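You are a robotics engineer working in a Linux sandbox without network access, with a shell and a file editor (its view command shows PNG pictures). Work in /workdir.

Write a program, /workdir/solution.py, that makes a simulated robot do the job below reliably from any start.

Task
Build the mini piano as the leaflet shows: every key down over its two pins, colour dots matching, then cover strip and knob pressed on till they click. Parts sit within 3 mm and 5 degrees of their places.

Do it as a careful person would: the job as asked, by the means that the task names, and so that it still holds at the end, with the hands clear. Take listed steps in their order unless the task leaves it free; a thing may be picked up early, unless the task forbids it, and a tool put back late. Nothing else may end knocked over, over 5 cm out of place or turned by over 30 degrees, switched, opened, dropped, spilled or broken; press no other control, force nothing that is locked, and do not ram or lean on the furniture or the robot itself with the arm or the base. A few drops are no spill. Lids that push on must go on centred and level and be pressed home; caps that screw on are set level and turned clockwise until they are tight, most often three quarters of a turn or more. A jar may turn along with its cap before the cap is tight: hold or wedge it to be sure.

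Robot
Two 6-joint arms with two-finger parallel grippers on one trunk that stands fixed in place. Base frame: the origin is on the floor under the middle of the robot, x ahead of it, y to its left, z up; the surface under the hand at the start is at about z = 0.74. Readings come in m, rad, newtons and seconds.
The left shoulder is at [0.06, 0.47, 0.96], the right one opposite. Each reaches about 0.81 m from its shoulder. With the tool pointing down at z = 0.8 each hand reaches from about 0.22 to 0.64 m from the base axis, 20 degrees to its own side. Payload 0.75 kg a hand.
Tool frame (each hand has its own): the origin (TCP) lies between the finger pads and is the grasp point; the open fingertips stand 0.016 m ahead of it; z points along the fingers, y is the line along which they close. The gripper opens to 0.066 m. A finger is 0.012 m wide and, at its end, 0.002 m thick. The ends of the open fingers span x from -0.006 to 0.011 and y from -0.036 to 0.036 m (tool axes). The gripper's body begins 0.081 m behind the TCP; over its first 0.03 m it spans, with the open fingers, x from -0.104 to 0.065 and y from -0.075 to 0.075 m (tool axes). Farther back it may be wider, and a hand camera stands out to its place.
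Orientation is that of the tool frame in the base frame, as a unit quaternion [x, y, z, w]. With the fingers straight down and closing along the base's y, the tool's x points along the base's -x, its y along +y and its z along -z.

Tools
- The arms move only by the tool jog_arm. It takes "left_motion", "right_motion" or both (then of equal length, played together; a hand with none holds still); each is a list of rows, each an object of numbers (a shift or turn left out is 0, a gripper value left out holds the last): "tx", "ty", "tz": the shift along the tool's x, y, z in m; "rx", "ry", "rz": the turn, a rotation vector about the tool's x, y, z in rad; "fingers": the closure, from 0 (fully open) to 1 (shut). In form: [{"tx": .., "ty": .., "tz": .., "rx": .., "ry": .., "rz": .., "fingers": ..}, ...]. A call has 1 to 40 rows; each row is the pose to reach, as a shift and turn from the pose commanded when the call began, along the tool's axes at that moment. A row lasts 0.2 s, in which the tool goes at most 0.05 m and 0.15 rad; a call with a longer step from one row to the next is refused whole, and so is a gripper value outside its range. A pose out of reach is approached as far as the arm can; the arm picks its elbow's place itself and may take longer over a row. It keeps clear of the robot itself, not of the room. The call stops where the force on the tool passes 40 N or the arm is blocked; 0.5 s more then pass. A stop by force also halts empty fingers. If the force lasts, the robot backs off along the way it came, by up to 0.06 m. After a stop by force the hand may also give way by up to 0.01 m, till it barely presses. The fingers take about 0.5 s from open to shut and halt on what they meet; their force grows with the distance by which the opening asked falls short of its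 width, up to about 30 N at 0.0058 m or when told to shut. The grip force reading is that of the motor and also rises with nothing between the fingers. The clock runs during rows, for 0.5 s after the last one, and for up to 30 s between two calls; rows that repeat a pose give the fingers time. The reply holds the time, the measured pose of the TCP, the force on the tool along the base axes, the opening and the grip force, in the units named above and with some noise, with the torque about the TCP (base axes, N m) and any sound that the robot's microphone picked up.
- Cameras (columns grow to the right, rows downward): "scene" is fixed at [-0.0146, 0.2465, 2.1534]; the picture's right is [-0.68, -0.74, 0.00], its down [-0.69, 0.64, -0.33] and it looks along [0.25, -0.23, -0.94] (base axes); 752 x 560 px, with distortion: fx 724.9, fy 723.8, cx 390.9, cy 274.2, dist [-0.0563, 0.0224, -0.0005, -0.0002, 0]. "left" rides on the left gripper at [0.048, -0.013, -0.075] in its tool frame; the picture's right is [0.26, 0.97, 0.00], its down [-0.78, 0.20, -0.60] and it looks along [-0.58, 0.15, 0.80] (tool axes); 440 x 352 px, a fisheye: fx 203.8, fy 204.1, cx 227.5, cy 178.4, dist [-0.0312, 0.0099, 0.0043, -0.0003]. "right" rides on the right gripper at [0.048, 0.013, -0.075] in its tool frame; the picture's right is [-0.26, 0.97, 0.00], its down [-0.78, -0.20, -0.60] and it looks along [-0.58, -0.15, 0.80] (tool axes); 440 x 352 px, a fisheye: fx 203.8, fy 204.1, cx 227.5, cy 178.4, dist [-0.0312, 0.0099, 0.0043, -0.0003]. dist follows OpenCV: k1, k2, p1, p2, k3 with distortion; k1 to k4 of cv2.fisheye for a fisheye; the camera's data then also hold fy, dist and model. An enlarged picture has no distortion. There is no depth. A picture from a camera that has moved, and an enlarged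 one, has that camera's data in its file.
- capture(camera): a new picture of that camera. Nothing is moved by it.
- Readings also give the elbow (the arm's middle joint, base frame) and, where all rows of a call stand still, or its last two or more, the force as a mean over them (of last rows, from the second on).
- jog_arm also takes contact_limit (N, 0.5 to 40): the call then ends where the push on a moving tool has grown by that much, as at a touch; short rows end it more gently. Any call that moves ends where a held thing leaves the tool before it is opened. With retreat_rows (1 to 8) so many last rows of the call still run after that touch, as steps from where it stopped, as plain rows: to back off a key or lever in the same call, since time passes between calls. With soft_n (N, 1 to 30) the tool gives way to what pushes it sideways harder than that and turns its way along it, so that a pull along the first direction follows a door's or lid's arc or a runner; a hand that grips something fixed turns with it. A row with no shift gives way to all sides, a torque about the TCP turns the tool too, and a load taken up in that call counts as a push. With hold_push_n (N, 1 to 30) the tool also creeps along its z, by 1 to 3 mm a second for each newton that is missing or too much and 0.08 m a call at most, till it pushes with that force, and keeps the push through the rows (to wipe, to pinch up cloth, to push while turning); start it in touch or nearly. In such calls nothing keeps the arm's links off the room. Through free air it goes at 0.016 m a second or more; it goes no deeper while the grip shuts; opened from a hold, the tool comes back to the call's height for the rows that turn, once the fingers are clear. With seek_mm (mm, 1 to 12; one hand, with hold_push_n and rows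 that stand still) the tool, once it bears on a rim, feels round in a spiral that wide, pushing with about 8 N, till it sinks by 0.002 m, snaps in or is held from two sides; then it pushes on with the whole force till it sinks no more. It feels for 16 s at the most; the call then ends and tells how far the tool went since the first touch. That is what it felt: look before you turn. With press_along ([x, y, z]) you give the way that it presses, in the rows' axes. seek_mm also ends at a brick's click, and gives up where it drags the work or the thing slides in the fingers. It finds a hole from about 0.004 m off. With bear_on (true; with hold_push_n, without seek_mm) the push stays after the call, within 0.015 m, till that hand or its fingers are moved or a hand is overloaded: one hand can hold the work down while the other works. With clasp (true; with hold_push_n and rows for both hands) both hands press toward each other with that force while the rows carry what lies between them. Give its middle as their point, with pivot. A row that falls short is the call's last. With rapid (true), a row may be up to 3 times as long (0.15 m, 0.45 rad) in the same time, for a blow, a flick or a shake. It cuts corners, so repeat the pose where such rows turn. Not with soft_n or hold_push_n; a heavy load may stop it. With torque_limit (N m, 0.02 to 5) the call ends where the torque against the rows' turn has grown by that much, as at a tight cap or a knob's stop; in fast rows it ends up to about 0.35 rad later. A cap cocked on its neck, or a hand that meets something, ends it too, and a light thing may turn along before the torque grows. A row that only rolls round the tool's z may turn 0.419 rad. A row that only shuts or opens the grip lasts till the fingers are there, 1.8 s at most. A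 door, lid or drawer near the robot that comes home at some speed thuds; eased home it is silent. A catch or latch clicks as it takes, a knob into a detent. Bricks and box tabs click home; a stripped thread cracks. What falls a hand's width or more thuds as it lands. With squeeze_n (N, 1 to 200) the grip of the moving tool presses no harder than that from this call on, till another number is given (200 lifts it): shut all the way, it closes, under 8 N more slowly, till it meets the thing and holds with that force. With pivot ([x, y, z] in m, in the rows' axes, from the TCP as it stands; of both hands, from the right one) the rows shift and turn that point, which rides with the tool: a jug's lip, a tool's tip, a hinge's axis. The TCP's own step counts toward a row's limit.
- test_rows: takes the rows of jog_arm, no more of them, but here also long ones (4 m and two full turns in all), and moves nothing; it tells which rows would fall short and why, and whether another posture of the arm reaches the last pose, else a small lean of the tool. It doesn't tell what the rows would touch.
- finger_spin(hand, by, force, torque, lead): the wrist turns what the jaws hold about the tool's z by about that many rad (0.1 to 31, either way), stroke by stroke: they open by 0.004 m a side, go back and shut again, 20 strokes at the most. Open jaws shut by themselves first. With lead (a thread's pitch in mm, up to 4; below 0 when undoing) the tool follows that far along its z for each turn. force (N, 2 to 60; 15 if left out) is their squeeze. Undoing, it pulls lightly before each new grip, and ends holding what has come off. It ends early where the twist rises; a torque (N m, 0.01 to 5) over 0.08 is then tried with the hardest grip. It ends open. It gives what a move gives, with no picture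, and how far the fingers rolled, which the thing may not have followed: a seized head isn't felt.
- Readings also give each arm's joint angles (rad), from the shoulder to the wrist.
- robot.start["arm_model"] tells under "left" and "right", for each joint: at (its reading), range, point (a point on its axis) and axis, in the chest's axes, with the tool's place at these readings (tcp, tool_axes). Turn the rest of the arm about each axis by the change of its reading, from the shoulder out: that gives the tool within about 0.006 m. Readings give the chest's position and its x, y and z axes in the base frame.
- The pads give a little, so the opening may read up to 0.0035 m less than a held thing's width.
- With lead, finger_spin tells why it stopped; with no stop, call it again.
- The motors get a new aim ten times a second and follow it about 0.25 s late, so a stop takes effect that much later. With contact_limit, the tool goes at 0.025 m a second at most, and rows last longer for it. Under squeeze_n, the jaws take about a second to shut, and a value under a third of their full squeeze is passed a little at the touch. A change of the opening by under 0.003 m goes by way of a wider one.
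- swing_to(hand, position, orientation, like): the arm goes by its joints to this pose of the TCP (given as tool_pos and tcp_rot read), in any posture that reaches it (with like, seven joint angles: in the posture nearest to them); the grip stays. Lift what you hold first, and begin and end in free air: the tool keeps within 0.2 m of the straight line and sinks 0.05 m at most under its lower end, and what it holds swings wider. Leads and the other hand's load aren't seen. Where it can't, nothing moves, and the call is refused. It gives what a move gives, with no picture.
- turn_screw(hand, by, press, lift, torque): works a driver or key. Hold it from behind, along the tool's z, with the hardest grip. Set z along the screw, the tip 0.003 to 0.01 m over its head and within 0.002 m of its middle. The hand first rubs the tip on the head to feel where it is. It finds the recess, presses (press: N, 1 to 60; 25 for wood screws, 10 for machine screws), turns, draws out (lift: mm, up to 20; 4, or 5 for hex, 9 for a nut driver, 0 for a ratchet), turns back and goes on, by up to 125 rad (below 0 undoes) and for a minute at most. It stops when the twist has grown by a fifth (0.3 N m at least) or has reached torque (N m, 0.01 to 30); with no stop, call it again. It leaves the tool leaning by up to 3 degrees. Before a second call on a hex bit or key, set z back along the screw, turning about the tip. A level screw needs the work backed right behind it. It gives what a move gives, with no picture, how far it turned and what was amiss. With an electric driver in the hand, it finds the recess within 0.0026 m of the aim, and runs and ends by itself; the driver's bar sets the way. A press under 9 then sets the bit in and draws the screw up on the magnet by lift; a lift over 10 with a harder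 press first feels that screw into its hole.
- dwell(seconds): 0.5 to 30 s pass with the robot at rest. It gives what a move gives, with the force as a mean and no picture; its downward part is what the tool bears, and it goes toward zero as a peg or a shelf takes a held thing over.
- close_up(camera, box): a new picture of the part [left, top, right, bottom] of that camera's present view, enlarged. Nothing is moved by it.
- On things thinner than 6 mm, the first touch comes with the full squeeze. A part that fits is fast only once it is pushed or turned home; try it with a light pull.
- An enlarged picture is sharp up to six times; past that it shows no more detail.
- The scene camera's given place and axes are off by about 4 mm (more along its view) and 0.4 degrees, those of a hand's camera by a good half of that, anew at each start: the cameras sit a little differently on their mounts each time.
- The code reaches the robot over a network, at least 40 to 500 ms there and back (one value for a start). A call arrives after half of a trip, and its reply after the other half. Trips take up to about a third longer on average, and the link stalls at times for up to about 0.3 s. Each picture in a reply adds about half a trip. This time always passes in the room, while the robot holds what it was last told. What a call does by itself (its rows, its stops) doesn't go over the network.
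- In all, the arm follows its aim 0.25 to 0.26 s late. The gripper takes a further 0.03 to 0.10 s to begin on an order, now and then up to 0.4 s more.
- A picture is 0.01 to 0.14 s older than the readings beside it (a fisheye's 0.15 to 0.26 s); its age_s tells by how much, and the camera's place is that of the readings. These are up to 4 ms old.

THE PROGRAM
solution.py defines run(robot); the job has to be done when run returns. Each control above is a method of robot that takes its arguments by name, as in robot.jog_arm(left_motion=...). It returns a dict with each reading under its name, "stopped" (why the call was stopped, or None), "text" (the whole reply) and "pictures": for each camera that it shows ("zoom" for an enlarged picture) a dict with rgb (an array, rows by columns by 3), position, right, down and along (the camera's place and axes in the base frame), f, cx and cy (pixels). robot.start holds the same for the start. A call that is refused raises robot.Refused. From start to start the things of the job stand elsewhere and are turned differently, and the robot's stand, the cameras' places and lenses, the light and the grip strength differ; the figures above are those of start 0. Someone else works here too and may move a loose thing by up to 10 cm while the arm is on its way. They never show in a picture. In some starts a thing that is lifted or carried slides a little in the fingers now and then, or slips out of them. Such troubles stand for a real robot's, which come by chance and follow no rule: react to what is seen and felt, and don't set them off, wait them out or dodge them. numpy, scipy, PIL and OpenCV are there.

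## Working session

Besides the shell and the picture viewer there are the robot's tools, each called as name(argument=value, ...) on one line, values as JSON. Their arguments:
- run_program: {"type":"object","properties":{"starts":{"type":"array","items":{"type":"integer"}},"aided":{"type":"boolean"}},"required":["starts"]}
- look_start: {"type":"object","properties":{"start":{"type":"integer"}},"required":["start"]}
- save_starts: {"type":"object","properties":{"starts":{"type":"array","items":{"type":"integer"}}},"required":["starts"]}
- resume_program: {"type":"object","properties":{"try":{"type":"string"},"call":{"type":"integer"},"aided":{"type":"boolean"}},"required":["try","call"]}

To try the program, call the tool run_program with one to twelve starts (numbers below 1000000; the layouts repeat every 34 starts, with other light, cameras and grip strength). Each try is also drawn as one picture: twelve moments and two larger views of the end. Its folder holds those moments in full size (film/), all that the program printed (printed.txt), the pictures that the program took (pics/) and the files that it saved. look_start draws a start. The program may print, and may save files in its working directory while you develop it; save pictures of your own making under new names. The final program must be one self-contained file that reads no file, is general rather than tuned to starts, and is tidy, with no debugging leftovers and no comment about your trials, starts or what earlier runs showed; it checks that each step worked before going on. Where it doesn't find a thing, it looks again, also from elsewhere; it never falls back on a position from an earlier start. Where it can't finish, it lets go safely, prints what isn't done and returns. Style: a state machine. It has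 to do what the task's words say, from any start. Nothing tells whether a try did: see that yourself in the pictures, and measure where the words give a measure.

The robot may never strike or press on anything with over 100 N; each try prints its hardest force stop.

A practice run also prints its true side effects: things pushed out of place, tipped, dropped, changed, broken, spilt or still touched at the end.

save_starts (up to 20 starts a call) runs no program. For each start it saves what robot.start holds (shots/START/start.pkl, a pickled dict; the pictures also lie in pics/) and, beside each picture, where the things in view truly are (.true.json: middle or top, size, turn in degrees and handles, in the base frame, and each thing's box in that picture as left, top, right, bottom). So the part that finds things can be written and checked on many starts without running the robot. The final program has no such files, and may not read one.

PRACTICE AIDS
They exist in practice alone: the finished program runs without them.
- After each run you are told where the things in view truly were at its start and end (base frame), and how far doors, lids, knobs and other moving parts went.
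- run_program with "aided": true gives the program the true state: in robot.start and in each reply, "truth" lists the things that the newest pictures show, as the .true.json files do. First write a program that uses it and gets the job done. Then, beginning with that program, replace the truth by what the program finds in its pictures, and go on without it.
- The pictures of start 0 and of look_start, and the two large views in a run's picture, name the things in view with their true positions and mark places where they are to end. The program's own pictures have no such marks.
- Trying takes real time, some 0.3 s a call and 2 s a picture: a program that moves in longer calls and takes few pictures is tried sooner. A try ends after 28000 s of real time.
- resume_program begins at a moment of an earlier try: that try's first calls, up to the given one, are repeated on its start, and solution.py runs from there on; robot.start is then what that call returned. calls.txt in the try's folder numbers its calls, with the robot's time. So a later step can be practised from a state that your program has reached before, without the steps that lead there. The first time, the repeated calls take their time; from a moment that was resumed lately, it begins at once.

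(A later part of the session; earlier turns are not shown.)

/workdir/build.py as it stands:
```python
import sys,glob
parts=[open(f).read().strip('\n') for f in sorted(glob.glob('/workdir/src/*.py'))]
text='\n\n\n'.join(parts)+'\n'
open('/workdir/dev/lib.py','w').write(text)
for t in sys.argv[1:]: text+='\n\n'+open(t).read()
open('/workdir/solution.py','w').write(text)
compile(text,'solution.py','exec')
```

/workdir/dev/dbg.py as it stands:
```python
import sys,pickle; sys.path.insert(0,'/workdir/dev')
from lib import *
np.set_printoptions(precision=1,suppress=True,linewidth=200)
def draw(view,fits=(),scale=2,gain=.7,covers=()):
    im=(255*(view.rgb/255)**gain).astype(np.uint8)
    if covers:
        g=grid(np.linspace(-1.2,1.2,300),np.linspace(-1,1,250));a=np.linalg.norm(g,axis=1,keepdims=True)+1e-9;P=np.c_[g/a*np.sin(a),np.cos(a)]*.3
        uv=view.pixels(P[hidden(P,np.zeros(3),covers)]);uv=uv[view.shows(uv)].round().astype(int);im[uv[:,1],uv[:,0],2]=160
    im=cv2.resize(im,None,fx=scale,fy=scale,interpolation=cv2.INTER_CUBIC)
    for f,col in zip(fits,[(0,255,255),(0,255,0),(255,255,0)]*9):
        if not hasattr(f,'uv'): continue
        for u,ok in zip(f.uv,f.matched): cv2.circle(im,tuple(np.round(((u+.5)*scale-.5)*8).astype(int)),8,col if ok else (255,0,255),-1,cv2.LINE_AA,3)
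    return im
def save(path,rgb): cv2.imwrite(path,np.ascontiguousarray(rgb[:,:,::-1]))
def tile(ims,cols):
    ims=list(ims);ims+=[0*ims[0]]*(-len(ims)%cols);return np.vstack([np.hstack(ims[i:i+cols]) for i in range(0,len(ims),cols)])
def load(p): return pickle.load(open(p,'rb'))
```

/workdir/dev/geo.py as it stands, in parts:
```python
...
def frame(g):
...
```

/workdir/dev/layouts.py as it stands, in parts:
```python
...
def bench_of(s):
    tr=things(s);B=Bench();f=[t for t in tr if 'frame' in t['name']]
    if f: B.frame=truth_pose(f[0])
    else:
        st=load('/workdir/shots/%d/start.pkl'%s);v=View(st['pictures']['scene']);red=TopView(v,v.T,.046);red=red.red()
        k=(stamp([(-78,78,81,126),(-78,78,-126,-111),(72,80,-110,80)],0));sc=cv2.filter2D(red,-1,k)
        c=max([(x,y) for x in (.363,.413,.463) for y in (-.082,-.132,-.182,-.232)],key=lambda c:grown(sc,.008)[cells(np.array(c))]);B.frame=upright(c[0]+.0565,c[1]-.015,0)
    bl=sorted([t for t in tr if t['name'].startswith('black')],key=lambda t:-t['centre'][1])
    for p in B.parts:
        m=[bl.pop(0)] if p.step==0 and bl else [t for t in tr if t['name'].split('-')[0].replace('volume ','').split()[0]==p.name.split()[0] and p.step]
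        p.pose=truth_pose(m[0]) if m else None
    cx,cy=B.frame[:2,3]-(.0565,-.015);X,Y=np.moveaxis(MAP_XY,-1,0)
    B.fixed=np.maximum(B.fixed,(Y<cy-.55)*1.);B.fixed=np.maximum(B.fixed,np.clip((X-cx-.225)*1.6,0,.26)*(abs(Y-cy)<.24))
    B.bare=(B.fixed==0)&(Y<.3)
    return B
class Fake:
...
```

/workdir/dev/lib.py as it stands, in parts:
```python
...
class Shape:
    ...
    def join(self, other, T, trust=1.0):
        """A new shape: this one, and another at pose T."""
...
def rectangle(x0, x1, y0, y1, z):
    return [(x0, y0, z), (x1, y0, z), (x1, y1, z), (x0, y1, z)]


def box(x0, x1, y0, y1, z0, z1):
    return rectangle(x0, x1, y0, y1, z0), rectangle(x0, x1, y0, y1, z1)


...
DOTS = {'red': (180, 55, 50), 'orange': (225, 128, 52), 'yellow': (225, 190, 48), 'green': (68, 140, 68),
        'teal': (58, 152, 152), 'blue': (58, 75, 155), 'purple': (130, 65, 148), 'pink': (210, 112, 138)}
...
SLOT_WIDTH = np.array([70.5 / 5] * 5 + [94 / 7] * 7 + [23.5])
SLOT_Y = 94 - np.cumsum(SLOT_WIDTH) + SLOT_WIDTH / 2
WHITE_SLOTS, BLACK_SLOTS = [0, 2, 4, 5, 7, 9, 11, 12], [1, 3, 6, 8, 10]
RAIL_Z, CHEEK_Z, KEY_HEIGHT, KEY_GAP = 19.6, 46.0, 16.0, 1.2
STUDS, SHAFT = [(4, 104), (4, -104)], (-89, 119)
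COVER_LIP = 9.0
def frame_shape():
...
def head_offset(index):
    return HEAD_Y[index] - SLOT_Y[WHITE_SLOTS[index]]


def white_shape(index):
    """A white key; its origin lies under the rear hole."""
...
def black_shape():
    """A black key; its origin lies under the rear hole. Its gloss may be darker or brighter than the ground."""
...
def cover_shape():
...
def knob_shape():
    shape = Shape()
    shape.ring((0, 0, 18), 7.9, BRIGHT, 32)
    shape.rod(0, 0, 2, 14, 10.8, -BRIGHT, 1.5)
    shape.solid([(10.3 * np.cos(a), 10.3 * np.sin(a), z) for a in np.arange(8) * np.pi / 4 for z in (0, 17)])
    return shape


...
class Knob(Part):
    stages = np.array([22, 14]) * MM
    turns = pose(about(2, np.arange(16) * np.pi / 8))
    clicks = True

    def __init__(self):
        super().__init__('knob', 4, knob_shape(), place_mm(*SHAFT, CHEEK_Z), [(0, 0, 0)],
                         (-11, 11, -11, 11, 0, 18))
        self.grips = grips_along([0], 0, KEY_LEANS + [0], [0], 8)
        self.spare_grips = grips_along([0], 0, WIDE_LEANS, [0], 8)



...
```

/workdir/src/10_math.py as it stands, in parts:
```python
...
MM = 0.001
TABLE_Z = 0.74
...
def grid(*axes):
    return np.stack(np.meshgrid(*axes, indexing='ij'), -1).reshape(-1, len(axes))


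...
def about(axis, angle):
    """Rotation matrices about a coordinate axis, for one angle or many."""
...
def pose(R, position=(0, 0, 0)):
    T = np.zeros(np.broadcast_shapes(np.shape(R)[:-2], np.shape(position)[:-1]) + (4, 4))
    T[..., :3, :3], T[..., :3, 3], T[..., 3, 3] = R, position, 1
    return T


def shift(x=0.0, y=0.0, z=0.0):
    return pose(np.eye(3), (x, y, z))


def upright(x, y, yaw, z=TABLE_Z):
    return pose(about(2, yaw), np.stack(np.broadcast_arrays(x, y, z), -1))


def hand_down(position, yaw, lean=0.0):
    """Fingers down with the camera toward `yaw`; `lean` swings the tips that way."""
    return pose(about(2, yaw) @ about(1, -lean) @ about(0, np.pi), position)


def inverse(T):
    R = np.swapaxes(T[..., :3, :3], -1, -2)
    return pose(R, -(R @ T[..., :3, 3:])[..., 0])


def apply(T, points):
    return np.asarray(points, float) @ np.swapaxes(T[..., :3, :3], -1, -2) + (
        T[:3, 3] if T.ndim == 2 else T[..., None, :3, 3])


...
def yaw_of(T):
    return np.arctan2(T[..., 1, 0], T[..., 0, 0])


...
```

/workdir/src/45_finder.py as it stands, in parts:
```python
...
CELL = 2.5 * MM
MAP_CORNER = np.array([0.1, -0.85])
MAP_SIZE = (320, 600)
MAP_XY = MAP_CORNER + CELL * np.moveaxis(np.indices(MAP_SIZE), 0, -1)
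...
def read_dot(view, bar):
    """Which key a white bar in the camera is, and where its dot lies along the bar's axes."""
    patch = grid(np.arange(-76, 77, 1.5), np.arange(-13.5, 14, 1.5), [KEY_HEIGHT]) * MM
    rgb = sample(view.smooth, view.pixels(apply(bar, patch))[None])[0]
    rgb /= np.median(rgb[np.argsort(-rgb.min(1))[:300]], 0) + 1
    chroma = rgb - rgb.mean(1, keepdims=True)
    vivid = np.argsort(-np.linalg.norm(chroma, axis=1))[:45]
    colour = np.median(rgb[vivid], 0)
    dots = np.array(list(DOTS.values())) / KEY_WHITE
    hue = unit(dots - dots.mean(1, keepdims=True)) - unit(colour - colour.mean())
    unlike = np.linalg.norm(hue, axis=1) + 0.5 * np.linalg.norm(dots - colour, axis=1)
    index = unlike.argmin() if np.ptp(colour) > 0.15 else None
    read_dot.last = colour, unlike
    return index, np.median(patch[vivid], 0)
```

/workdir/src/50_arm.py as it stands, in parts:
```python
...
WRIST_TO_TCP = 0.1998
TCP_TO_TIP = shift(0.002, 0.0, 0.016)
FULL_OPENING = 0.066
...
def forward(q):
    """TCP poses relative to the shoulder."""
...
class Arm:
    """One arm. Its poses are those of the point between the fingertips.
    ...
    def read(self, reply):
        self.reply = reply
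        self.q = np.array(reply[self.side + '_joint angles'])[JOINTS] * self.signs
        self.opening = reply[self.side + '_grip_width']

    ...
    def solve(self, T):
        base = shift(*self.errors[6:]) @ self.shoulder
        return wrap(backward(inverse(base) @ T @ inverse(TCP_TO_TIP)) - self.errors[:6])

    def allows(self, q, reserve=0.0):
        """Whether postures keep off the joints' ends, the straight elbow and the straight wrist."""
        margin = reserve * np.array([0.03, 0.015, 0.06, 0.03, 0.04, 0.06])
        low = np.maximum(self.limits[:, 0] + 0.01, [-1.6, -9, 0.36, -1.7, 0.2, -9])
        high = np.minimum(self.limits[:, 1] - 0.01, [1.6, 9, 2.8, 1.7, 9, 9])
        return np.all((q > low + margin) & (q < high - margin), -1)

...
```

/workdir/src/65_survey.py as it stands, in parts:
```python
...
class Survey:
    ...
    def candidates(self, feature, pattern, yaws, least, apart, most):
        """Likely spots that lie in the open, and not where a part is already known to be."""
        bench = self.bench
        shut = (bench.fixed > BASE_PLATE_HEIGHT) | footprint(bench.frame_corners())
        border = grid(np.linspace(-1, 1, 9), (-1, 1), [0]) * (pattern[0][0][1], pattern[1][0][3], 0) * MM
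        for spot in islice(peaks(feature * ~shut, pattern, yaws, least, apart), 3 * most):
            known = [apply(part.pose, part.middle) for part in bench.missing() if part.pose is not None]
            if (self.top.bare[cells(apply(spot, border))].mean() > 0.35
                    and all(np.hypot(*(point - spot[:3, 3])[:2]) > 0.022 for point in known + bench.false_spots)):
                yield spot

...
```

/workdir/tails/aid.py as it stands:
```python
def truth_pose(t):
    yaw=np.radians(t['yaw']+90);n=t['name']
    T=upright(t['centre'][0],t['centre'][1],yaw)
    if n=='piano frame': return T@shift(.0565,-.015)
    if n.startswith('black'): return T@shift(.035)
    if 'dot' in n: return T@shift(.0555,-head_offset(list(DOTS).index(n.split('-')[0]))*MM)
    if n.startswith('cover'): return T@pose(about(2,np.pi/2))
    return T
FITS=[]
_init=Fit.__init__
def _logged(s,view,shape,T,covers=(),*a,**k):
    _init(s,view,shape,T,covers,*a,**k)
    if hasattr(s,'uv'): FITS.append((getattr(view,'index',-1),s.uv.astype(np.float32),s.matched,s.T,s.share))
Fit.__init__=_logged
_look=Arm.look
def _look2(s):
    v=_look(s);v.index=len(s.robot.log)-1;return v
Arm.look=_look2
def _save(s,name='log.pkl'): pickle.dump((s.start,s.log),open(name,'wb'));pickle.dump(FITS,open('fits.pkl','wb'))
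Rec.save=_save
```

View /workdir/tmp/b.png

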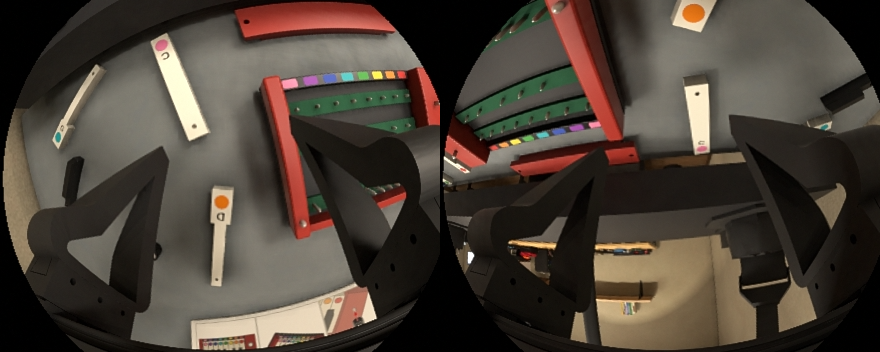

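```bash
cd /workdir && cp -r src src_ctx3 && cat > src/35_parts.py <<'E'
# ---------------------------------------------------------------- parts

GRIP = np.dtype([('tip', float, (4, 4)), ('opening', float), ('cost', float)])
FINGER_PLAY = 12.0
KEY_LEANS = [-0.42, -0.28, -0.12, 0.12, 0.28, 0.42]
WIDE_LEANS = [-0.95, -0.8, -0.68, -0.55] + KEY_LEANS + [0.55, 0.68]
SLANTS = grid([-0.42, -0.28, -0.14, 0, 0.14, 0.28, 0.42], [-0.45, -0.25, 0, 0.25, 0.45])


def place_mm(x, y, z):
    return shift(x * MM, y * MM, z * MM)


def grips_along(places, y, width, top, leans, floor=9.0, slants=((0, 0),)):
    """Grips across a part that lies along x, in millimetres, with the fingertips down to `floor`.

    A slant rolls the hand about the part's length and skews it about the upright, to reach farther.
    """
    x, yaw, lean, slant = grid(places, (0, np.pi), leans, np.arange(len(slants))).T
    roll, skew = np.array(slants, float)[slant.astype(int)].T
    opening = width + FINGER_PLAY + 12 * np.abs(skew) + 1.5 * (top - floor - 4) * np.abs(roll)
    z = floor + 5.2 * np.abs(lean) + (opening / 2 - 4) * np.abs(roll)
    grips = np.zeros(len(x), GRIP)
    grips['tip'] = pose(about(2, skew) @ about(0, roll), np.c_[x, np.full_like(x, y), z] * MM) @ hand_down(
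        (0, 0, 0), yaw, lean)
    grips['opening'] = opening * MM
    grips['cost'] = 2 * lean ** 2 + 5 * np.abs(roll) + 5 * np.abs(skew)
    return grips


class Part:
    """A loose part.

    `seat` is its place in the frame, `holes` what must meet the pins, `turns` its symmetry.
    `grips` serve to fit it, `spare_grips` only to move it on the table.
    `stages` are the heights over its seat at which it is lined up on the way down.
    """

    turns = np.eye(4)[None]
    clicks = False

    def __init__(self, name, step, shape, seat, holes, bounds, grips, spare_grips):
        self.name, self.step, self.shape, self.seat = name, step, shape, seat
        self.holes = np.array(holes, float) * MM
        self.corners = np.array(sum(box(*bounds), [])) * MM
        self.middle = self.corners.mean(0)
        self.length, self.width, self.height = np.ptp(self.corners, axis=0)
        self.grips, self.spare_grips = grips, np.concatenate(spare_grips)
        self.spare_grips['cost'] += 12 * np.abs(self.spare_grips['tip'][:, 0, 3] - self.middle[0])
        self.pose, self.placed, self.handlings = None, False, 0

    def distrust(self, tip):
        """Makes grips like a failed one dearer."""
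        for grips in (self.grips, self.spare_grips):
            grips['cost'] += 1.5 * np.exp(-(((grips['tip'] - tip)[:, :3] / (0.4, 0.4, 0.4, 0.03)) ** 2).sum((1, 2)))


class BlackKey(Part):
    stages = np.array([27, 13, 2]) * MM

    def __init__(self, slot):
        super().__init__('black key', 0, black_shape(), place_mm(0, SLOT_Y[slot], RAIL_Z),
                         [(0, 0, 0), (-65, 0, 0)], (-82, 12, -6, 6, 0, 27),
                         grips_along([-45, -62], 0, 12, 27, KEY_LEANS),
                         [grips_along([-74, -60, -45, -28], 0, 12, 27, WIDE_LEANS, 6, SLANTS),
                          grips_along([-10, 4], 0, 12, 16, WIDE_LEANS, 4, SLANTS)])


class WhiteKey(Part):
    stages = np.array([31, 18.5, 9]) * MM

    def __init__(self, index):
        y, head, tail = head_offset(index), 23.5 - KEY_GAP, SLOT_WIDTH[WHITE_SLOTS[index]] - KEY_GAP
        super().__init__(list(DOTS)[index] + ' key', 1 if index < 3 else 2, white_shape(index),
                         place_mm(0, SLOT_Y[WHITE_SLOTS[index]], RAIL_Z), [(0, 0, 0), (-103, y, 0)],
                         (-123, 12, y - head / 2, y + head / 2, 0, KEY_HEIGHT),
                         grips_along([-94], y, head, 16, KEY_LEANS),
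                         [grips_along([-114, -94], y, head, 16, WIDE_LEANS, 4, SLANTS),
                          grips_along([-62, -42, -20, 3], 0, tail, 16, WIDE_LEANS, 4, SLANTS)])
        self.index = index


class Cover(Part):
    stages = np.array([22, 13, 5]) * MM
    turns = pose(about(2, [0, np.pi]))
    clicks = True

    def __init__(self):
        super().__init__('cover strip', 3, cover_shape(),
                         place_mm(STUDS[0][0], 0, CHEEK_Z - COVER_LIP) @ pose(about(2, np.pi / 2)),
                         [(y, 0, COVER_LIP) for _, y in STUDS], (-112, 112, -21, 21, 0, 18),
                         grips_along([0], 0, 42, 18, [-0.3, -0.15, 0, 0.15, 0.3], 9.5),
                         [grips_along([-60, -30, 0, 30, 60], 0, 42, 18, WIDE_LEANS, 4, grid([-0.2, 0, 0.2], [0]))])


class Knob(Part):
    stages = np.array([22, 14, 6]) * MM
    turns = pose(about(2, np.arange(8) * np.pi / 8))
    clicks = True

    def __init__(self):
        super().__init__('knob', 4, knob_shape(), place_mm(*SHAFT, CHEEK_Z), [(0, 0, 0)], (-11, 11, -11, 11, 0, 18),
                         grips_along([0], 0, 22, 18, KEY_LEANS + [0], 8),
                         [grips_along([0], 0, 22, 18, WIDE_LEANS, 5)])
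        self.turns = pose(about(2, np.arange(16) * np.pi / 8))


def make_parts():
    """The parts in the leaflet's order."""
    return [BlackKey(slot) for slot in BLACK_SLOTS] + [WhiteKey(i) for i in range(8)] + [Cover(), Knob()]
E
python3 - <<'E'
import re
p='/workdir/src/35_parts.py';s=open(p).read()
s=s.replace("    turns = pose(about(2, np.arange(8) * np.pi / 8))\n","    turns = pose(about(2, np.arange(16) * np.pi / 8))\n").replace("        self.turns = pose(about(2, np.arange(16) * np.pi / 8))\n","")
open(p,'w').write(s)
p='/workdir/src/45_finder.py';s=open(p).read()
s=s.replace("    read_dot.last = colour, unlike\n","");open(p,'w').write(s)
E
cat > src/55_bench.py <<'E'
# ---------------------------------------------------------------- the table and what is in the way

FRAME_MIDDLE = np.array([-56.5, 15.0, 20.0]) * MM
FRAME_BLOCKS = [(-137, 24, -112, 142, 0, 36), (-137, 24, 95, 142, 0, 46), (-137, 24, -112, -95, 0, 46),
                (-3, 3, -96, 96, 0, 42), (1, 7, 101, 107, 0, 56), (1, 7, -107, -101, 0, 56),
                (-92, -86, 116, 122, 0, 57)]
BASE_PLATE_X, BASE_PLATE_HEIGHT = 0.178, 0.07
FINGER_POINTS = np.array([(x * (5 + 0.33 * up), side * (0.01 + out * (2 + 0.48 * up)), -up)
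                          for up in (0, 8, 18, 32, 45, 56, 66) for x in (-1, 0, 1)
                          for side in (-1, 1) for out in (0, 1) if out or up < 40]) * MM
BODY_POINTS = np.array([(x, y, -90) for x in (-25, 30) for y in (-75, -38, 0, 38, 75)]
                       + [(x, y, z) for x, z in ((60, -88), (-60, -105), (-105, -110), (-119, -137), (-79, -162))
                          for y in (-25, 0, 25)] + rectangle(-50, 50, -50, 50, -200)) * MM


def hand_points(opening):
    """Points on the outside of the hand, from between its fingertips, for one opening or many."""
    outward = np.r_[np.sign(FINGER_POINTS) * (0, 0.5, 0), 0 * BODY_POINTS]
    return np.r_[FINGER_POINTS, BODY_POINTS] + np.asarray(opening)[..., None, None] * outward


def cells(xy):
    index = np.clip(np.round((xy[..., :2] - MAP_CORNER) / CELL).astype(int), 0, np.array(MAP_SIZE) - 1)
    return index[..., 0], index[..., 1]


def footprint(corners):
    mask = np.zeros(MAP_SIZE, np.uint8)
    cv2.fillConvexPoly(mask, cv2.convexHull(np.stack(cells(corners)[::-1], -1).astype(np.int32)), 1)
    return mask > 0


def disc(width):
    return cv2.getStructuringElement(cv2.MORPH_ELLIPSE, (round(width / CELL) | 1,) * 2)


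def grown(image, by):
    return cv2.dilate(image.astype(np.float32), disc(2 * by))


def clearance(heights, T, points):
    """How far the lowest of the points, at each pose, stays over a map of heights."""
    points = apply(T, points)
    return (points[..., 2] - TABLE_Z - heights[cells(points)]).min(-1)


class Bench:
    """What is known of the table: the frame, the parts, what else stands up, and where it is bare."""

    def __init__(self):
        self.parts = make_parts()
        self.frame, self.empty_frame = None, frame_shape()
        self.fixed = np.where(MAP_XY[..., 0] < BASE_PLATE_X - 5 * MM, BASE_PLATE_HEIGHT, 0.0)
        self.seen, self.bare = np.zeros(MAP_SIZE, bool), np.zeros(MAP_SIZE, bool)
        self.false_spots = []

    def frame_corners(self):
        return apply(self.frame, np.array(sum(box(*FRAME_BLOCKS[0]), [])) * MM)

    def piano(self, without=None):
        """The frame's shape with the parts fitted so far."""
        shape = self.empty_frame
        for part in self.parts:
            if part.placed and part is not without:
                shape = shape.join(part.shape, part.seat, 0.3)
        return shape

    def missing(self):
        return [part for part in self.parts if not part.placed]

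    def unfound(self):
        return [part for part in self.missing() if part.pose is None]

    def due(self):
        """The parts of the leaflet's next step."""
        return [part for part in self.missing() if part.step == self.missing()[0].step]

    def heights(self, without=None, frame=True, margin=2.5 * MM):
        things = [apply(part.pose, part.corners) for part in self.missing()
                  if part is not without and part.pose is not None]
        if frame and self.frame is not None:
            things += [apply(self.frame, np.array(sum(box(*block), [])) * MM) for block in FRAME_BLOCKS]
            things += [apply(self.frame @ part.seat, part.corners) for part in self.parts if part.placed]
        heights = self.fixed
        for corners in things:
            heights = np.maximum(heights, footprint(corners) * (corners[:, 2].max() - TABLE_Z))
        return grown(heights, margin)
E
cat > src/60_planner.py <<'E'
# ---------------------------------------------------------------- choosing arms, grips and spots

HOVER = 0.06
RELAY_COST, DETOUR_COST = 3.0, 7.0


def meets_base(arm, q):
    """Whether the robot would refuse postures: it keeps the open hand off its base plate."""
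    T = arm.shoulder @ forward(q) @ TCP_TO_TIP
    near = T[..., 0, 3] < BASE_PLATE_X + 0.16
    points = apply(T[near], hand_points(FULL_OPENING))
    gap = np.maximum(points[..., 0] - BASE_PLATE_X, points[..., 2] - TABLE_Z - BASE_PLATE_HEIGHT)
    near[near] = gap.min(-1) < 3 * MM
    return near


def strain(arm, T):
    """How awkward it is for an arm to come down to poses; infinite where it cannot."""
    cost = np.full(T.shape[:-2], np.inf)
    wrist = T[..., :3, 3] - T[..., :3, 2] * (WRIST_TO_TCP + TCP_TO_TIP[2, 3])
    near = np.linalg.norm(wrist - arm.shoulder[:3, 3], axis=-1) < 0.63
    low, high = arm.solve(T[near]), arm.solve(shift(z=HOVER) @ T[near])
    able = arm.allows(low, 1) & arm.allows(high, 1)
    able[able] = ~meets_base(arm, low[able])
    over = lambda value, easy, span: np.maximum(0, (value - easy) / span) ** 2
    cost[near] = np.where(able, over(-high[:, 2], -0.95, 0.4) + over(-low[:, 4], -0.55, 0.3)
                          + over(np.abs(low[:, 5]), 2.75, 0.25), np.inf)
    return cost


def grip_costs(arm, part, where, grips, heights):
    """For each of the part's poses and each grip: the least cost over its symmetries, and the tip's pose."""
    T = where[..., None, None, :, :] @ (part.turns @ grips['tip'][:, None])
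    cost = strain(arm, T) + grips['cost'][:, None]
    able = np.isfinite(cost)
    room = clearance(heights, T[able], hand_points(np.broadcast_to(grips['opening'][:, None], able.shape)[able]))
    cost[able] += np.where(room > 1 * MM, np.maximum(0, 1 - room / (4 * MM)), np.inf)
    best = cost.argmin(-1)[..., None]
    return np.take_along_axis(cost, best, -1)[..., 0], np.take_along_axis(T, best[..., None, None], -3)[..., 0, :, :]


class Plan:
    """An arm brings a part from `source` to `goal`. The `way` is 'seat', 'relay' or 'drag'."""

    def __init__(self, cost, way, arm, part, grip, take, put):
        self.cost, self.way, self.arm, self.part = cost, way, arm, part
        self.grip, self.opening = grip['tip'].copy(), grip['opening']
        self.source, self.goal = take @ inverse(self.grip), put @ inverse(self.grip)


def seat_costs(bench, arm, part, grips):
    cost, T = grip_costs(arm, part, bench.frame @ part.seat, grips, bench.heights(part, frame=False))
    poor_view = isinstance(part, BlackKey) & (grips['tip'][:, 0, 0] < 0)
    return 2 * cost - grips['cost'] + 0.7 * poor_view, T


def direct_plans(bench, arms, part):
    for arm in arms:
        take_cost, take = grip_costs(arm, part, part.pose, part.grips, bench.heights(part))
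        put_cost, put = seat_costs(bench, arm, part, part.grips)
        best = np.argmin(take_cost + put_cost)
        yield Plan(take_cost[best] + put_cost[best], 'seat', arm, part, part.grips[best], take[best], put[best])


def spare_room(bench, part, spots):
    """How much bare table there is round the part at each of the poses."""
    free = bench.bare | (grown(footprint(apply(part.pose, part.corners)), 0.015) > 0)
    free &= bench.heights(part, margin=0) == 0
    room = cv2.distanceTransform(free.astype(np.uint8), cv2.DIST_L2, 5) * CELL
    ends = (part.length - part.width) / 2 + 4 * MM
    axis = part.middle + np.linspace(-ends, ends, 9)[:, None] * (1, 0, 0)
    return room[cells(apply(spots, axis))].min(-1) - part.width / 2


def onward_costs(bench, arms, part, spots):
    """The cost of getting the part from each of the spots to its seat."""
    heights = bench.heights(part)
    return np.min([(grip_costs(arm, part, spots, part.grips, heights)[0]
                    + np.minimum(seat_costs(bench, arm, part, part.grips)[0], DETOUR_COST)).min(-1)
                   for arm in arms], 0)


class Relay:
    """Free spots on the table from which a part can go on to its seat."""

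    def __init__(self, bench, arms, part):
        self.part, self.heights = part, bench.heights(part)
        x, y = bench.frame[:2, 3]
        yaws = np.arange(24 // len(part.turns)) * np.pi / 12
        spots = upright(*grid(np.arange(0.22, x + 0.17, 0.015), y + np.arange(-0.33, 0.45, 0.015), yaws).T)
        spots = spots @ shift(*-part.middle[:2])
        room = spare_room(bench, part, spots)
        spots, room = spots[room > 9 * MM], room[room > 9 * MM]
        costs = onward_costs(bench, arms, part, spots) + np.maximum(0, 2 - room / (10 * MM))
        self.spots, self.costs = spots[np.isfinite(costs)], costs[np.isfinite(costs)]

    def plans(self, arm, grips, take, take_cost):
        """The best plan, if any, for an arm that takes the part with one of the grips."""
        if len(grips) and len(self.spots):
            put_cost, put = grip_costs(arm, self.part, self.spots, grips, self.heights)
            way = np.linalg.norm(put[..., :3, 3] - take[:, :3, 3], axis=-1)
            cost = RELAY_COST + self.costs[:, None] + put_cost - grips['cost'] + take_cost + 2 * way
            spot, grip = np.unravel_index(cost.argmin(), cost.shape)
            yield Plan(cost[spot, grip], 'relay', arm, self.part, grips[grip], take[grip], put[spot, grip])


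def relay_plans(bench, arms, part):
    relay = Relay(bench, arms, part)
    for arm in arms:
        cost, take = grip_costs(arm, part, part.pose, part.spare_grips, relay.heights)
        kinds = (part.spare_grips['tip'][:, 0, [0, 2, 3]] / (9, 0.4, 0.06) + (0.5, 0, 0)).round()
        order = np.argsort(cost)[:np.isfinite(cost).sum()]
        few = order[np.sort(np.unique(kinds[order], axis=0, return_index=True)[1])[:12]]
        yield from relay.plans(arm, part.spare_grips[few], take[few], cost[few])


def drag_plans(bench, arms, part):
    """Plans that slide a flat part, under the open fingertips, out of a place where it cannot be gripped."""
    grips = np.zeros(18, GRIP)
    y, yaw, lean = grid([-0.3 * part.width, 0, 0.3 * part.width], [-np.pi / 2, np.pi / 2], [-0.25, 0, 0.25]).T
    grips['tip'] = hand_down(np.c_[0 * y, y, part.height + 5.2 * MM * np.abs(lean)], yaw, lean)
    grips['opening'], grips['cost'] = FULL_OPENING, np.abs(lean) + 30 * np.abs(y)
    shifts = grid(np.arange(-0.08, 0.081, 0.004), np.arange(-0.06, 0.061, 0.02), [0])
    spots = pose(np.eye(3), shifts) @ part.pose
    onward = onward_costs(bench, arms, part, spots) + 20 * np.linalg.norm(shifts, axis=1)
    onward[spare_room(bench, part, spots) < 4 * MM] = np.inf
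    for arm in arms:
        take_cost, take = grip_costs(arm, part, part.pose, grips, bench.heights(part))
        grip, spot = take_cost.argmin(), onward.argmin()
        put = shift(*shifts[spot]) @ take[grip]
        cost = RELAY_COST + 1 + take_cost[grip] + onward[spot] + strain(arm, put[None])[0]
        yield Plan(cost, 'drag', arm, part, grips[grip], take[grip], put)


def cheapest(plans):
    return min((plan for plan in plans if np.isfinite(plan.cost)), key=lambda plan: plan.cost, default=None)


def next_plan(bench, arms, parts):
    """A plan for one of the parts; those that can go straight to their seats come first."""
    direct = [list(direct_plans(bench, arms, part)) for part in parts]
    for plan in filter(None, map(cheapest, direct)):
        if plan.cost < RELAY_COST + 1:
            return plan
    for part, plans in zip(parts, direct):
        plans += relay_plans(bench, arms, part)
        if isinstance(part, Cover):
            plans += drag_plans(bench, arms, part)
        if cheapest(plans):
            return cheapest(plans)
    return None
E
cat > tmp/plan1.py <<'E'
import sys,time; sys.path.insert(0,'/workdir/dev')
from layouts import *
for s in map(int,sys.argv[1:]):
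    B=bench_of(s);R=Fake(load('shots/%d/start.pkl'%s));arms=[Arm(R,'right'),Arm(R,'left')];out=[];t0=time.time();n=0
    for p in B.parts:
        if p.pose is None: p.placed=True
    while B.missing():
        due=[p for p in B.due() if p.handlings<5];due.sort(key=lambda p:-p.handlings)
        P=next_plan(B,arms,due) if due else None
        if P is None: out.append('STUCK '+B.due()[0].name);B.due()[0].placed=True;continue
        p=P.part;p.handlings+=1;c=P.grip[:3,1];n+=1
        if P.way!='seat' or P.cost>2.5 or P.arm.side=='left': out.append('%s%s:%s%.0f%s'%(P.arm.side[0].upper(),P.way[0],p.name[:3],P.cost,'/%.1f,%.1f'%(abs(c[2]),abs(c[0])) if abs(c[1])<.999 and P.way!='drag' else ''))
        if P.way=='seat': p.placed=True
        else: p.pose=P.goal
    print(s,n,'%.0fs'%(time.time()-t0),' '.join(out),flush=True)
E
python3 build.py && export OMP_NUM_THREADS=1 OPENBLAS_NUM_THREADS=1 && (python3 tmp/plan1.py 0 3 7 > tmp/p1.txt 2>&1 & python3 tmp/plan1.py 24 22 17 > tmp/p2.txt 2>&1; wait); cat tmp/p1.txt tmp/p2.txt
```

```text
0 17 30s Lr:yel4 Lr:gre3 Lr:pur3 STUCK cover strip
3 21 37s Ls:bla1 Lr:bla5 Lr:bla7/0.3,0.0 Ls:red1 Lr:yel4 Lr:gre4 Lr:blu3 Lr:pur4
7 20 36s Ls:bla1 Lr:bla4 Rr:bla8/0.4,0.0 Ls:red1 Lr:yel4 Lr:gre3 Lr:pur4
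24 19 40s Ls:bla2 Lr:bla4 Ls:red1 Lr:yel4 Lr:gre3 Lr:blu4/0.1,0.0 Lr:pur3 STUCK cover strip
22 17 21s Ls:bla0 Ls:bla1 Lr:bla5 Ls:red0 Ls:yel0 Lr:gre3 Lr:pur3 STUCK cover strip
17 21 43s Ls:bla1 Lr:bla4 Lr:bla7/0.4,0.0 Ls:red1 Lr:yel7/0.3,0.0 Lr:gre3 Lr:blu4 Lr:pur4
```

```bash
cd /workdir && python3 - <<'E'
p='/workdir/src/55_bench.py';s=open(p).read()
s=s.replace("""[(-137, 24, -112, 142, 0, 36), (-137, 24, 95, 142, 0, 46), (-137, 24, -112, -95, 0, 46),
                (-3, 3, -96, 96, 0, 42), (1, 7, 101, 107, 0, 56), (1, 7, -107, -101, 0, 56),
                (-92, -86, 116, 122, 0, 57)]""","""[(-137, 24, -112, 142, 0, 26), (-137, 24, 95, 142, 0, 46), (-137, 24, -112, -95, 0, 46),
                (-106, 24, -96, 96, 0, 36), (-3, 3, -96, 96, 0, 42), (1, 7, 101, 107, 0, 56),
                (1, 7, -107, -101, 0, 56), (-92, -86, 116, 122, 0, 57)]""")
open(p,'w').write(s)
p='/workdir/src/60_planner.py';s=open(p).read()
a=s.index('def drag_plans');b=s.index('def cheapest')
s=s[:a]+'''def drag_plans(bench, arms, part):
    """Plans that slide a flat part, under the open fingertips, out of a place where it cannot be gripped."""
    y, yaw, lean = grid(np.array([-0.3, 0, 0.3]) * part.width, [-np.pi / 2, np.pi / 2], np.arange(-2, 3) / 4).T
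    grips = np.zeros(len(y), GRIP)
    grips['tip'] = hand_down(np.c_[0 * y, y, part.height + 5.2 * MM * np.abs(lean)], yaw, lean)
    grips['opening'], grips['cost'] = FULL_OPENING, np.abs(lean) + 30 * np.abs(y)
    moves = grid(np.arange(-0.08, 0.081, 0.004), np.arange(-0.2, 0.21, 0.025), [-0.16, -0.08, 0, 0.08, 0.16])
    path = upright(*np.moveaxis(np.r_[part.pose[:2, 3], yaw_of(part.pose)] + moves * [[[0.6]], [[1]]], -1, 0))
    free = (spare_room(bench, part, path) > [[0], [5 * MM]]).all(0)
    spots = path[1, free]
    onward = np.max([onward_costs(bench, arms, part, shift(x) @ spots) for x in (-4 * MM, 4 * MM)], 0)
    onward += np.linalg.norm(moves[free] * (10, 10, 3), axis=1)
    for arm in arms if free.any() else ():
        take_cost, take = grip_costs(arm, part, part.pose, grips, bench.heights(part))
        grip = take_cost.argmin()
        put = spots @ inverse(part.pose) @ take[grip]
        cost = RELAY_COST + 1 + take_cost[grip] + onward + strain(arm, put)
        yield Plan(cost.min(), 'drag', arm, part, grips[grip], take[grip], put[cost.argmin()])


'''+s[b:]
s=s.replace("np.arange(0.22, x + 0.17, 0.015), y + np.arange(-0.33, 0.45, 0.015)","np.arange(0.22, x + 0.17, 0.018), y + np.arange(-0.33, 0.45, 0.018)")
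open(p,'w').write(s)
E
python3 build.py; export OMP_NUM_THREADS=1 OPENBLAS_NUM_THREADS=1; (python3 -m cProfile -s tottime tmp/plan1.py 0 | head -22 | cut -c1-130 > tmp/p1.txt 2>&1 & python3 tmp/plan1.py 24 22 > tmp/p2.txt 2>&1; wait); cat tmp/p1.txt tmp/p2.txt
```

```text
0 19 29s Lr:yel4 Lr:gre3 Lr:pur3 Rr:cov5/0.2,0.0
         799377 function calls (784751 primitive calls) in 30.591 seconds

   Ordered by: internal time

   ncalls  tottime  percall  cumtime  percall filename:lineno(function)
     3386    5.643    0.002    5.666    0.002 lib.py:79(apply)
      426    3.148    0.007    3.203    0.008 lib.py:891(hand_points)
      201    2.547    0.013    3.590    0.018 lib.py:953(heights)
     3172    2.338    0.001    5.618    0.002 lib.py:897(cells)
      212    1.916    0.009   11.365    0.054 lib.py:916(clearance)
      428    1.678    0.004    2.340    0.005 lib.py:698(backward)
     3601    1.544    0.000    1.578    0.000 _methods.py:98(_clip)
      214    1.203    0.006    4.305    0.020 lib.py:971(meets_base)
     3215    0.934    0.000    0.934    0.000 {method 'round' of 'numpy.ndarray' objects}
      428    0.919    0.002    3.591    0.008 lib.py:782(solve)
      216    0.889    0.004    1.580    0.007 lib.py:689(forward)
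     2420    0.814    0.000    0.970    0.000 lib.py:43(about)
      214    0.768    0.004    9.015    0.042 lib.py:981(strain)
     6593    0.760    0.000    0.760    0.000 {method 'astype' of 'numpy.ndarray' objects}
      212    0.566    0.003   24.682    0.116 lib.py:995(grip_costs)
      424    0.542    0.001    0.573    0.001 _shape_base_impl.py:61(take_along_axis)
24 21 37s Ls:bla2 Lr:bla4 Ls:red1 Lr:yel4 Lr:gre3 Lr:blu4/0.1,0.0 Lr:pur3 Rd:cov6
22 19 20s Ls:bla0 Ls:bla1 Lr:bla5 Ls:red0 Ls:yel0 Lr:gre3 Lr:pur3 Rd:cov6
```

```bash
cd /workdir && python3 - <<'E'
p='/workdir/src/55_bench.py';s=open(p).read()
a=s.index('def hand_points');b=s.index('def footprint')
s=s[:a]+'''def hand_points(opening):
    """Points on the outside of the hand, from between its fingertips."""
    return np.r_[FINGER_POINTS + np.sign(FINGER_POINTS) * (0, opening / 2, 0), BODY_POINTS]


def spread_out(T, points):
    """The x, y and z of many points at many poses."""
    rows = np.moveaxis(T[..., :3, :], -2, 0)
    flat = rows.reshape(-1, 4).astype(np.float32) @ np.c_[points, np.ones(len(points))].T.astype(np.float32)
    return flat.reshape(rows.shape[:-1] + (len(points),))


def cells(x, y):
    return tuple(np.clip((value - float(corner)) / CELL + 0.5, 0, size - 1).astype(np.int32)
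                 for value, corner, size in zip((x, y), MAP_CORNER, MAP_SIZE))


'''+s[b:]
s=s.replace("np.stack(cells(corners)[::-1], -1).astype(np.int32)","np.stack(cells(*corners.T[:2])[::-1], -1)")
s=s.replace('''    points = apply(T, points)
    return (points[..., 2] - TABLE_Z - heights[cells(points)]).min(-1)''','''    x, y, z = spread_out(T, points)
    return (z - heights[cells(x, y)]).min(-1) - TABLE_Z''')
s=s.replace('''        heights = self.fixed
        for corners in things:
            heights = np.maximum(heights, footprint(corners) * (corners[:, 2].max() - TABLE_Z))
        return''','''        heights = self.fixed.copy()
        for corners in things:
            np.maximum(heights, corners[:, 2].max() - TABLE_Z, out=heights, where=footprint(corners))
        return''')
open(p,'w').write(s)
p='/workdir/src/60_planner.py';s=open(p).read()
s=s.replace('''    points = apply(T[near], hand_points(FULL_OPENING))
    gap = np.maximum(points[..., 0] - BASE_PLATE_X, points[..., 2] - TABLE_Z - BASE_PLATE_HEIGHT)
    near[near] = gap.min(-1) < 3 * MM''','''    x, _, z = spread_out(T[near], hand_points(FULL_OPENING))
    near[near] = np.maximum(x - BASE_PLATE_X, z - TABLE_Z - BASE_PLATE_HEIGHT).min(-1) < 3 * MM''')
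s=s.replace('''    able = np.isfinite(cost)
    room = clearance(heights, T[able], hand_points(np.broadcast_to(grips['opening'][:, None], able.shape)[able]))
    cost[able] += np.where(room > 1 * MM, np.maximum(0, 1 - room / (4 * MM)), np.inf)
''','''    for opening in np.unique(grips['opening']):
        able = np.isfinite(cost) & (grips['opening'] == opening)[:, None]
        room = clearance(heights, T[able], hand_points(opening))
        cost[able] += np.where(room > 1 * MM, np.maximum(0, 1 - room / (4 * MM)), np.inf)
''')
s=s.replace("room[cells(apply(spots, axis))]","room[cells(*spread_out(spots, axis)[:2])]")
open(p,'w').write(s)
p='/workdir/src/65_survey.py';s=open(p).read()
s=s.replace("cells(apply(spot, border))","cells(*spread_out(spot, border)[:2])");open(p,'w').write(s)
p='/workdir/dev/layouts.py';s=open(p).read()
s=s.replace("cells(np.array(c))","cells(*np.array(c))");open(p,'w').write(s)
E
python3 build.py; export OMP_NUM_THREADS=1 OPENBLAS_NUM_THREADS=1; (python3 tmp/plan1.py $(seq 0 2 33) > tmp/p1.txt 2>&1 & python3 tmp/plan1.py $(seq 1 2 33) > tmp/p2.txt 2>&1; wait); cat tmp/p1.txt tmp/p2.txt | sort -n | sed 's/Lr:[a-z]*[34] //g; s/Ls:[a-z]*[012] //g'
```

```text
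0 19 14s Rr:cov5/0.2,0.0
1 21 19s Lr:bla5 Lr:pur4
2 20 18s Rr:ora4/0.1,0.0 Lr:pur5
3 21 15s Lr:bla5 Lr:bla7/0.3,0.0 Lr:pur4
4 22 25s Rr:bla6/0.3,0.0 Lr:pur4
5 19 19s Lr:bla6/0.1,0.0 Lr:gre3
6 21 29s Rr:bla5/0.3,0.0 Lr:yel8/0.4,0.0 Lr:pur4
7 20 16s Rr:bla8/0.4,0.0 Lr:pur4
8 22 27s Lr:bla5 Rr:bla5/0.3,0.0 Lr:pur4
9 22 24s Lr:bla6/0.3,0.0 Rr:ora5/0.1,0.0 Lr:pur4
10 18 9s Ls:bla3 Lr:pur3
11 18 13s Rr:blu3
12 22 18s Lr:bla6/0.3,0.0 Rr:bla7/0.4,0.0 Lr:pur4
13 21 21s Lr:pur4
14 21 17s Lr:pur3
15 21 16s Lr:bla7/0.4,0.0 Lr:pur4
16 20 15s Lr:pur4
17 21 18s Lr:bla7/0.4,0.0 Lr:yel7/0.3,0.0 Lr:pur4
18 21 31s Rr:bla5/0.3,0.0 Lr:yel6 Lr:pur4
19 20 17s Rr:bla5/0.1,0.0 Lr:yel6/0.1,0.0 Lr:pur7/0.0,0.2
20 21 27s Lr:bla5 Rr:bla4/0.1,0.0 Lr:pur4
21 22 24s Lr:bla6/0.1,0.0 Lr:pur5
22 19 12s Lr:bla5 Rd:cov6
23 22 21s Lr:pur6/0.3,0.0
24 21 15s Lr:blu4/0.1,0.0 Rd:cov6
25 21 22s Lr:bla6/0.3,0.0 Rr:bla6/0.4,0.0 Lr:pur4
26 21 18s Rr:ora4/0.1,0.0 Lr:yel8/0.4,0.0 Lr:pur4
27 21 15s Lr:bla5 Lr:pur4
28 20 19s Ls:red3 Lr:pur4
29 20 13s Lr:yel5 Lr:pur4
30 22 20s Ls:bla3 Lr:bla5 Lr:bla5 Rr:ora5/0.1,0.0 Lr:pur4
31 19 14s Lr:pur4
32 22 27s Lr:blu4/0.1,0.0 Lr:pur5
33 20 24s Lr:bla5 Lr:pur4
```

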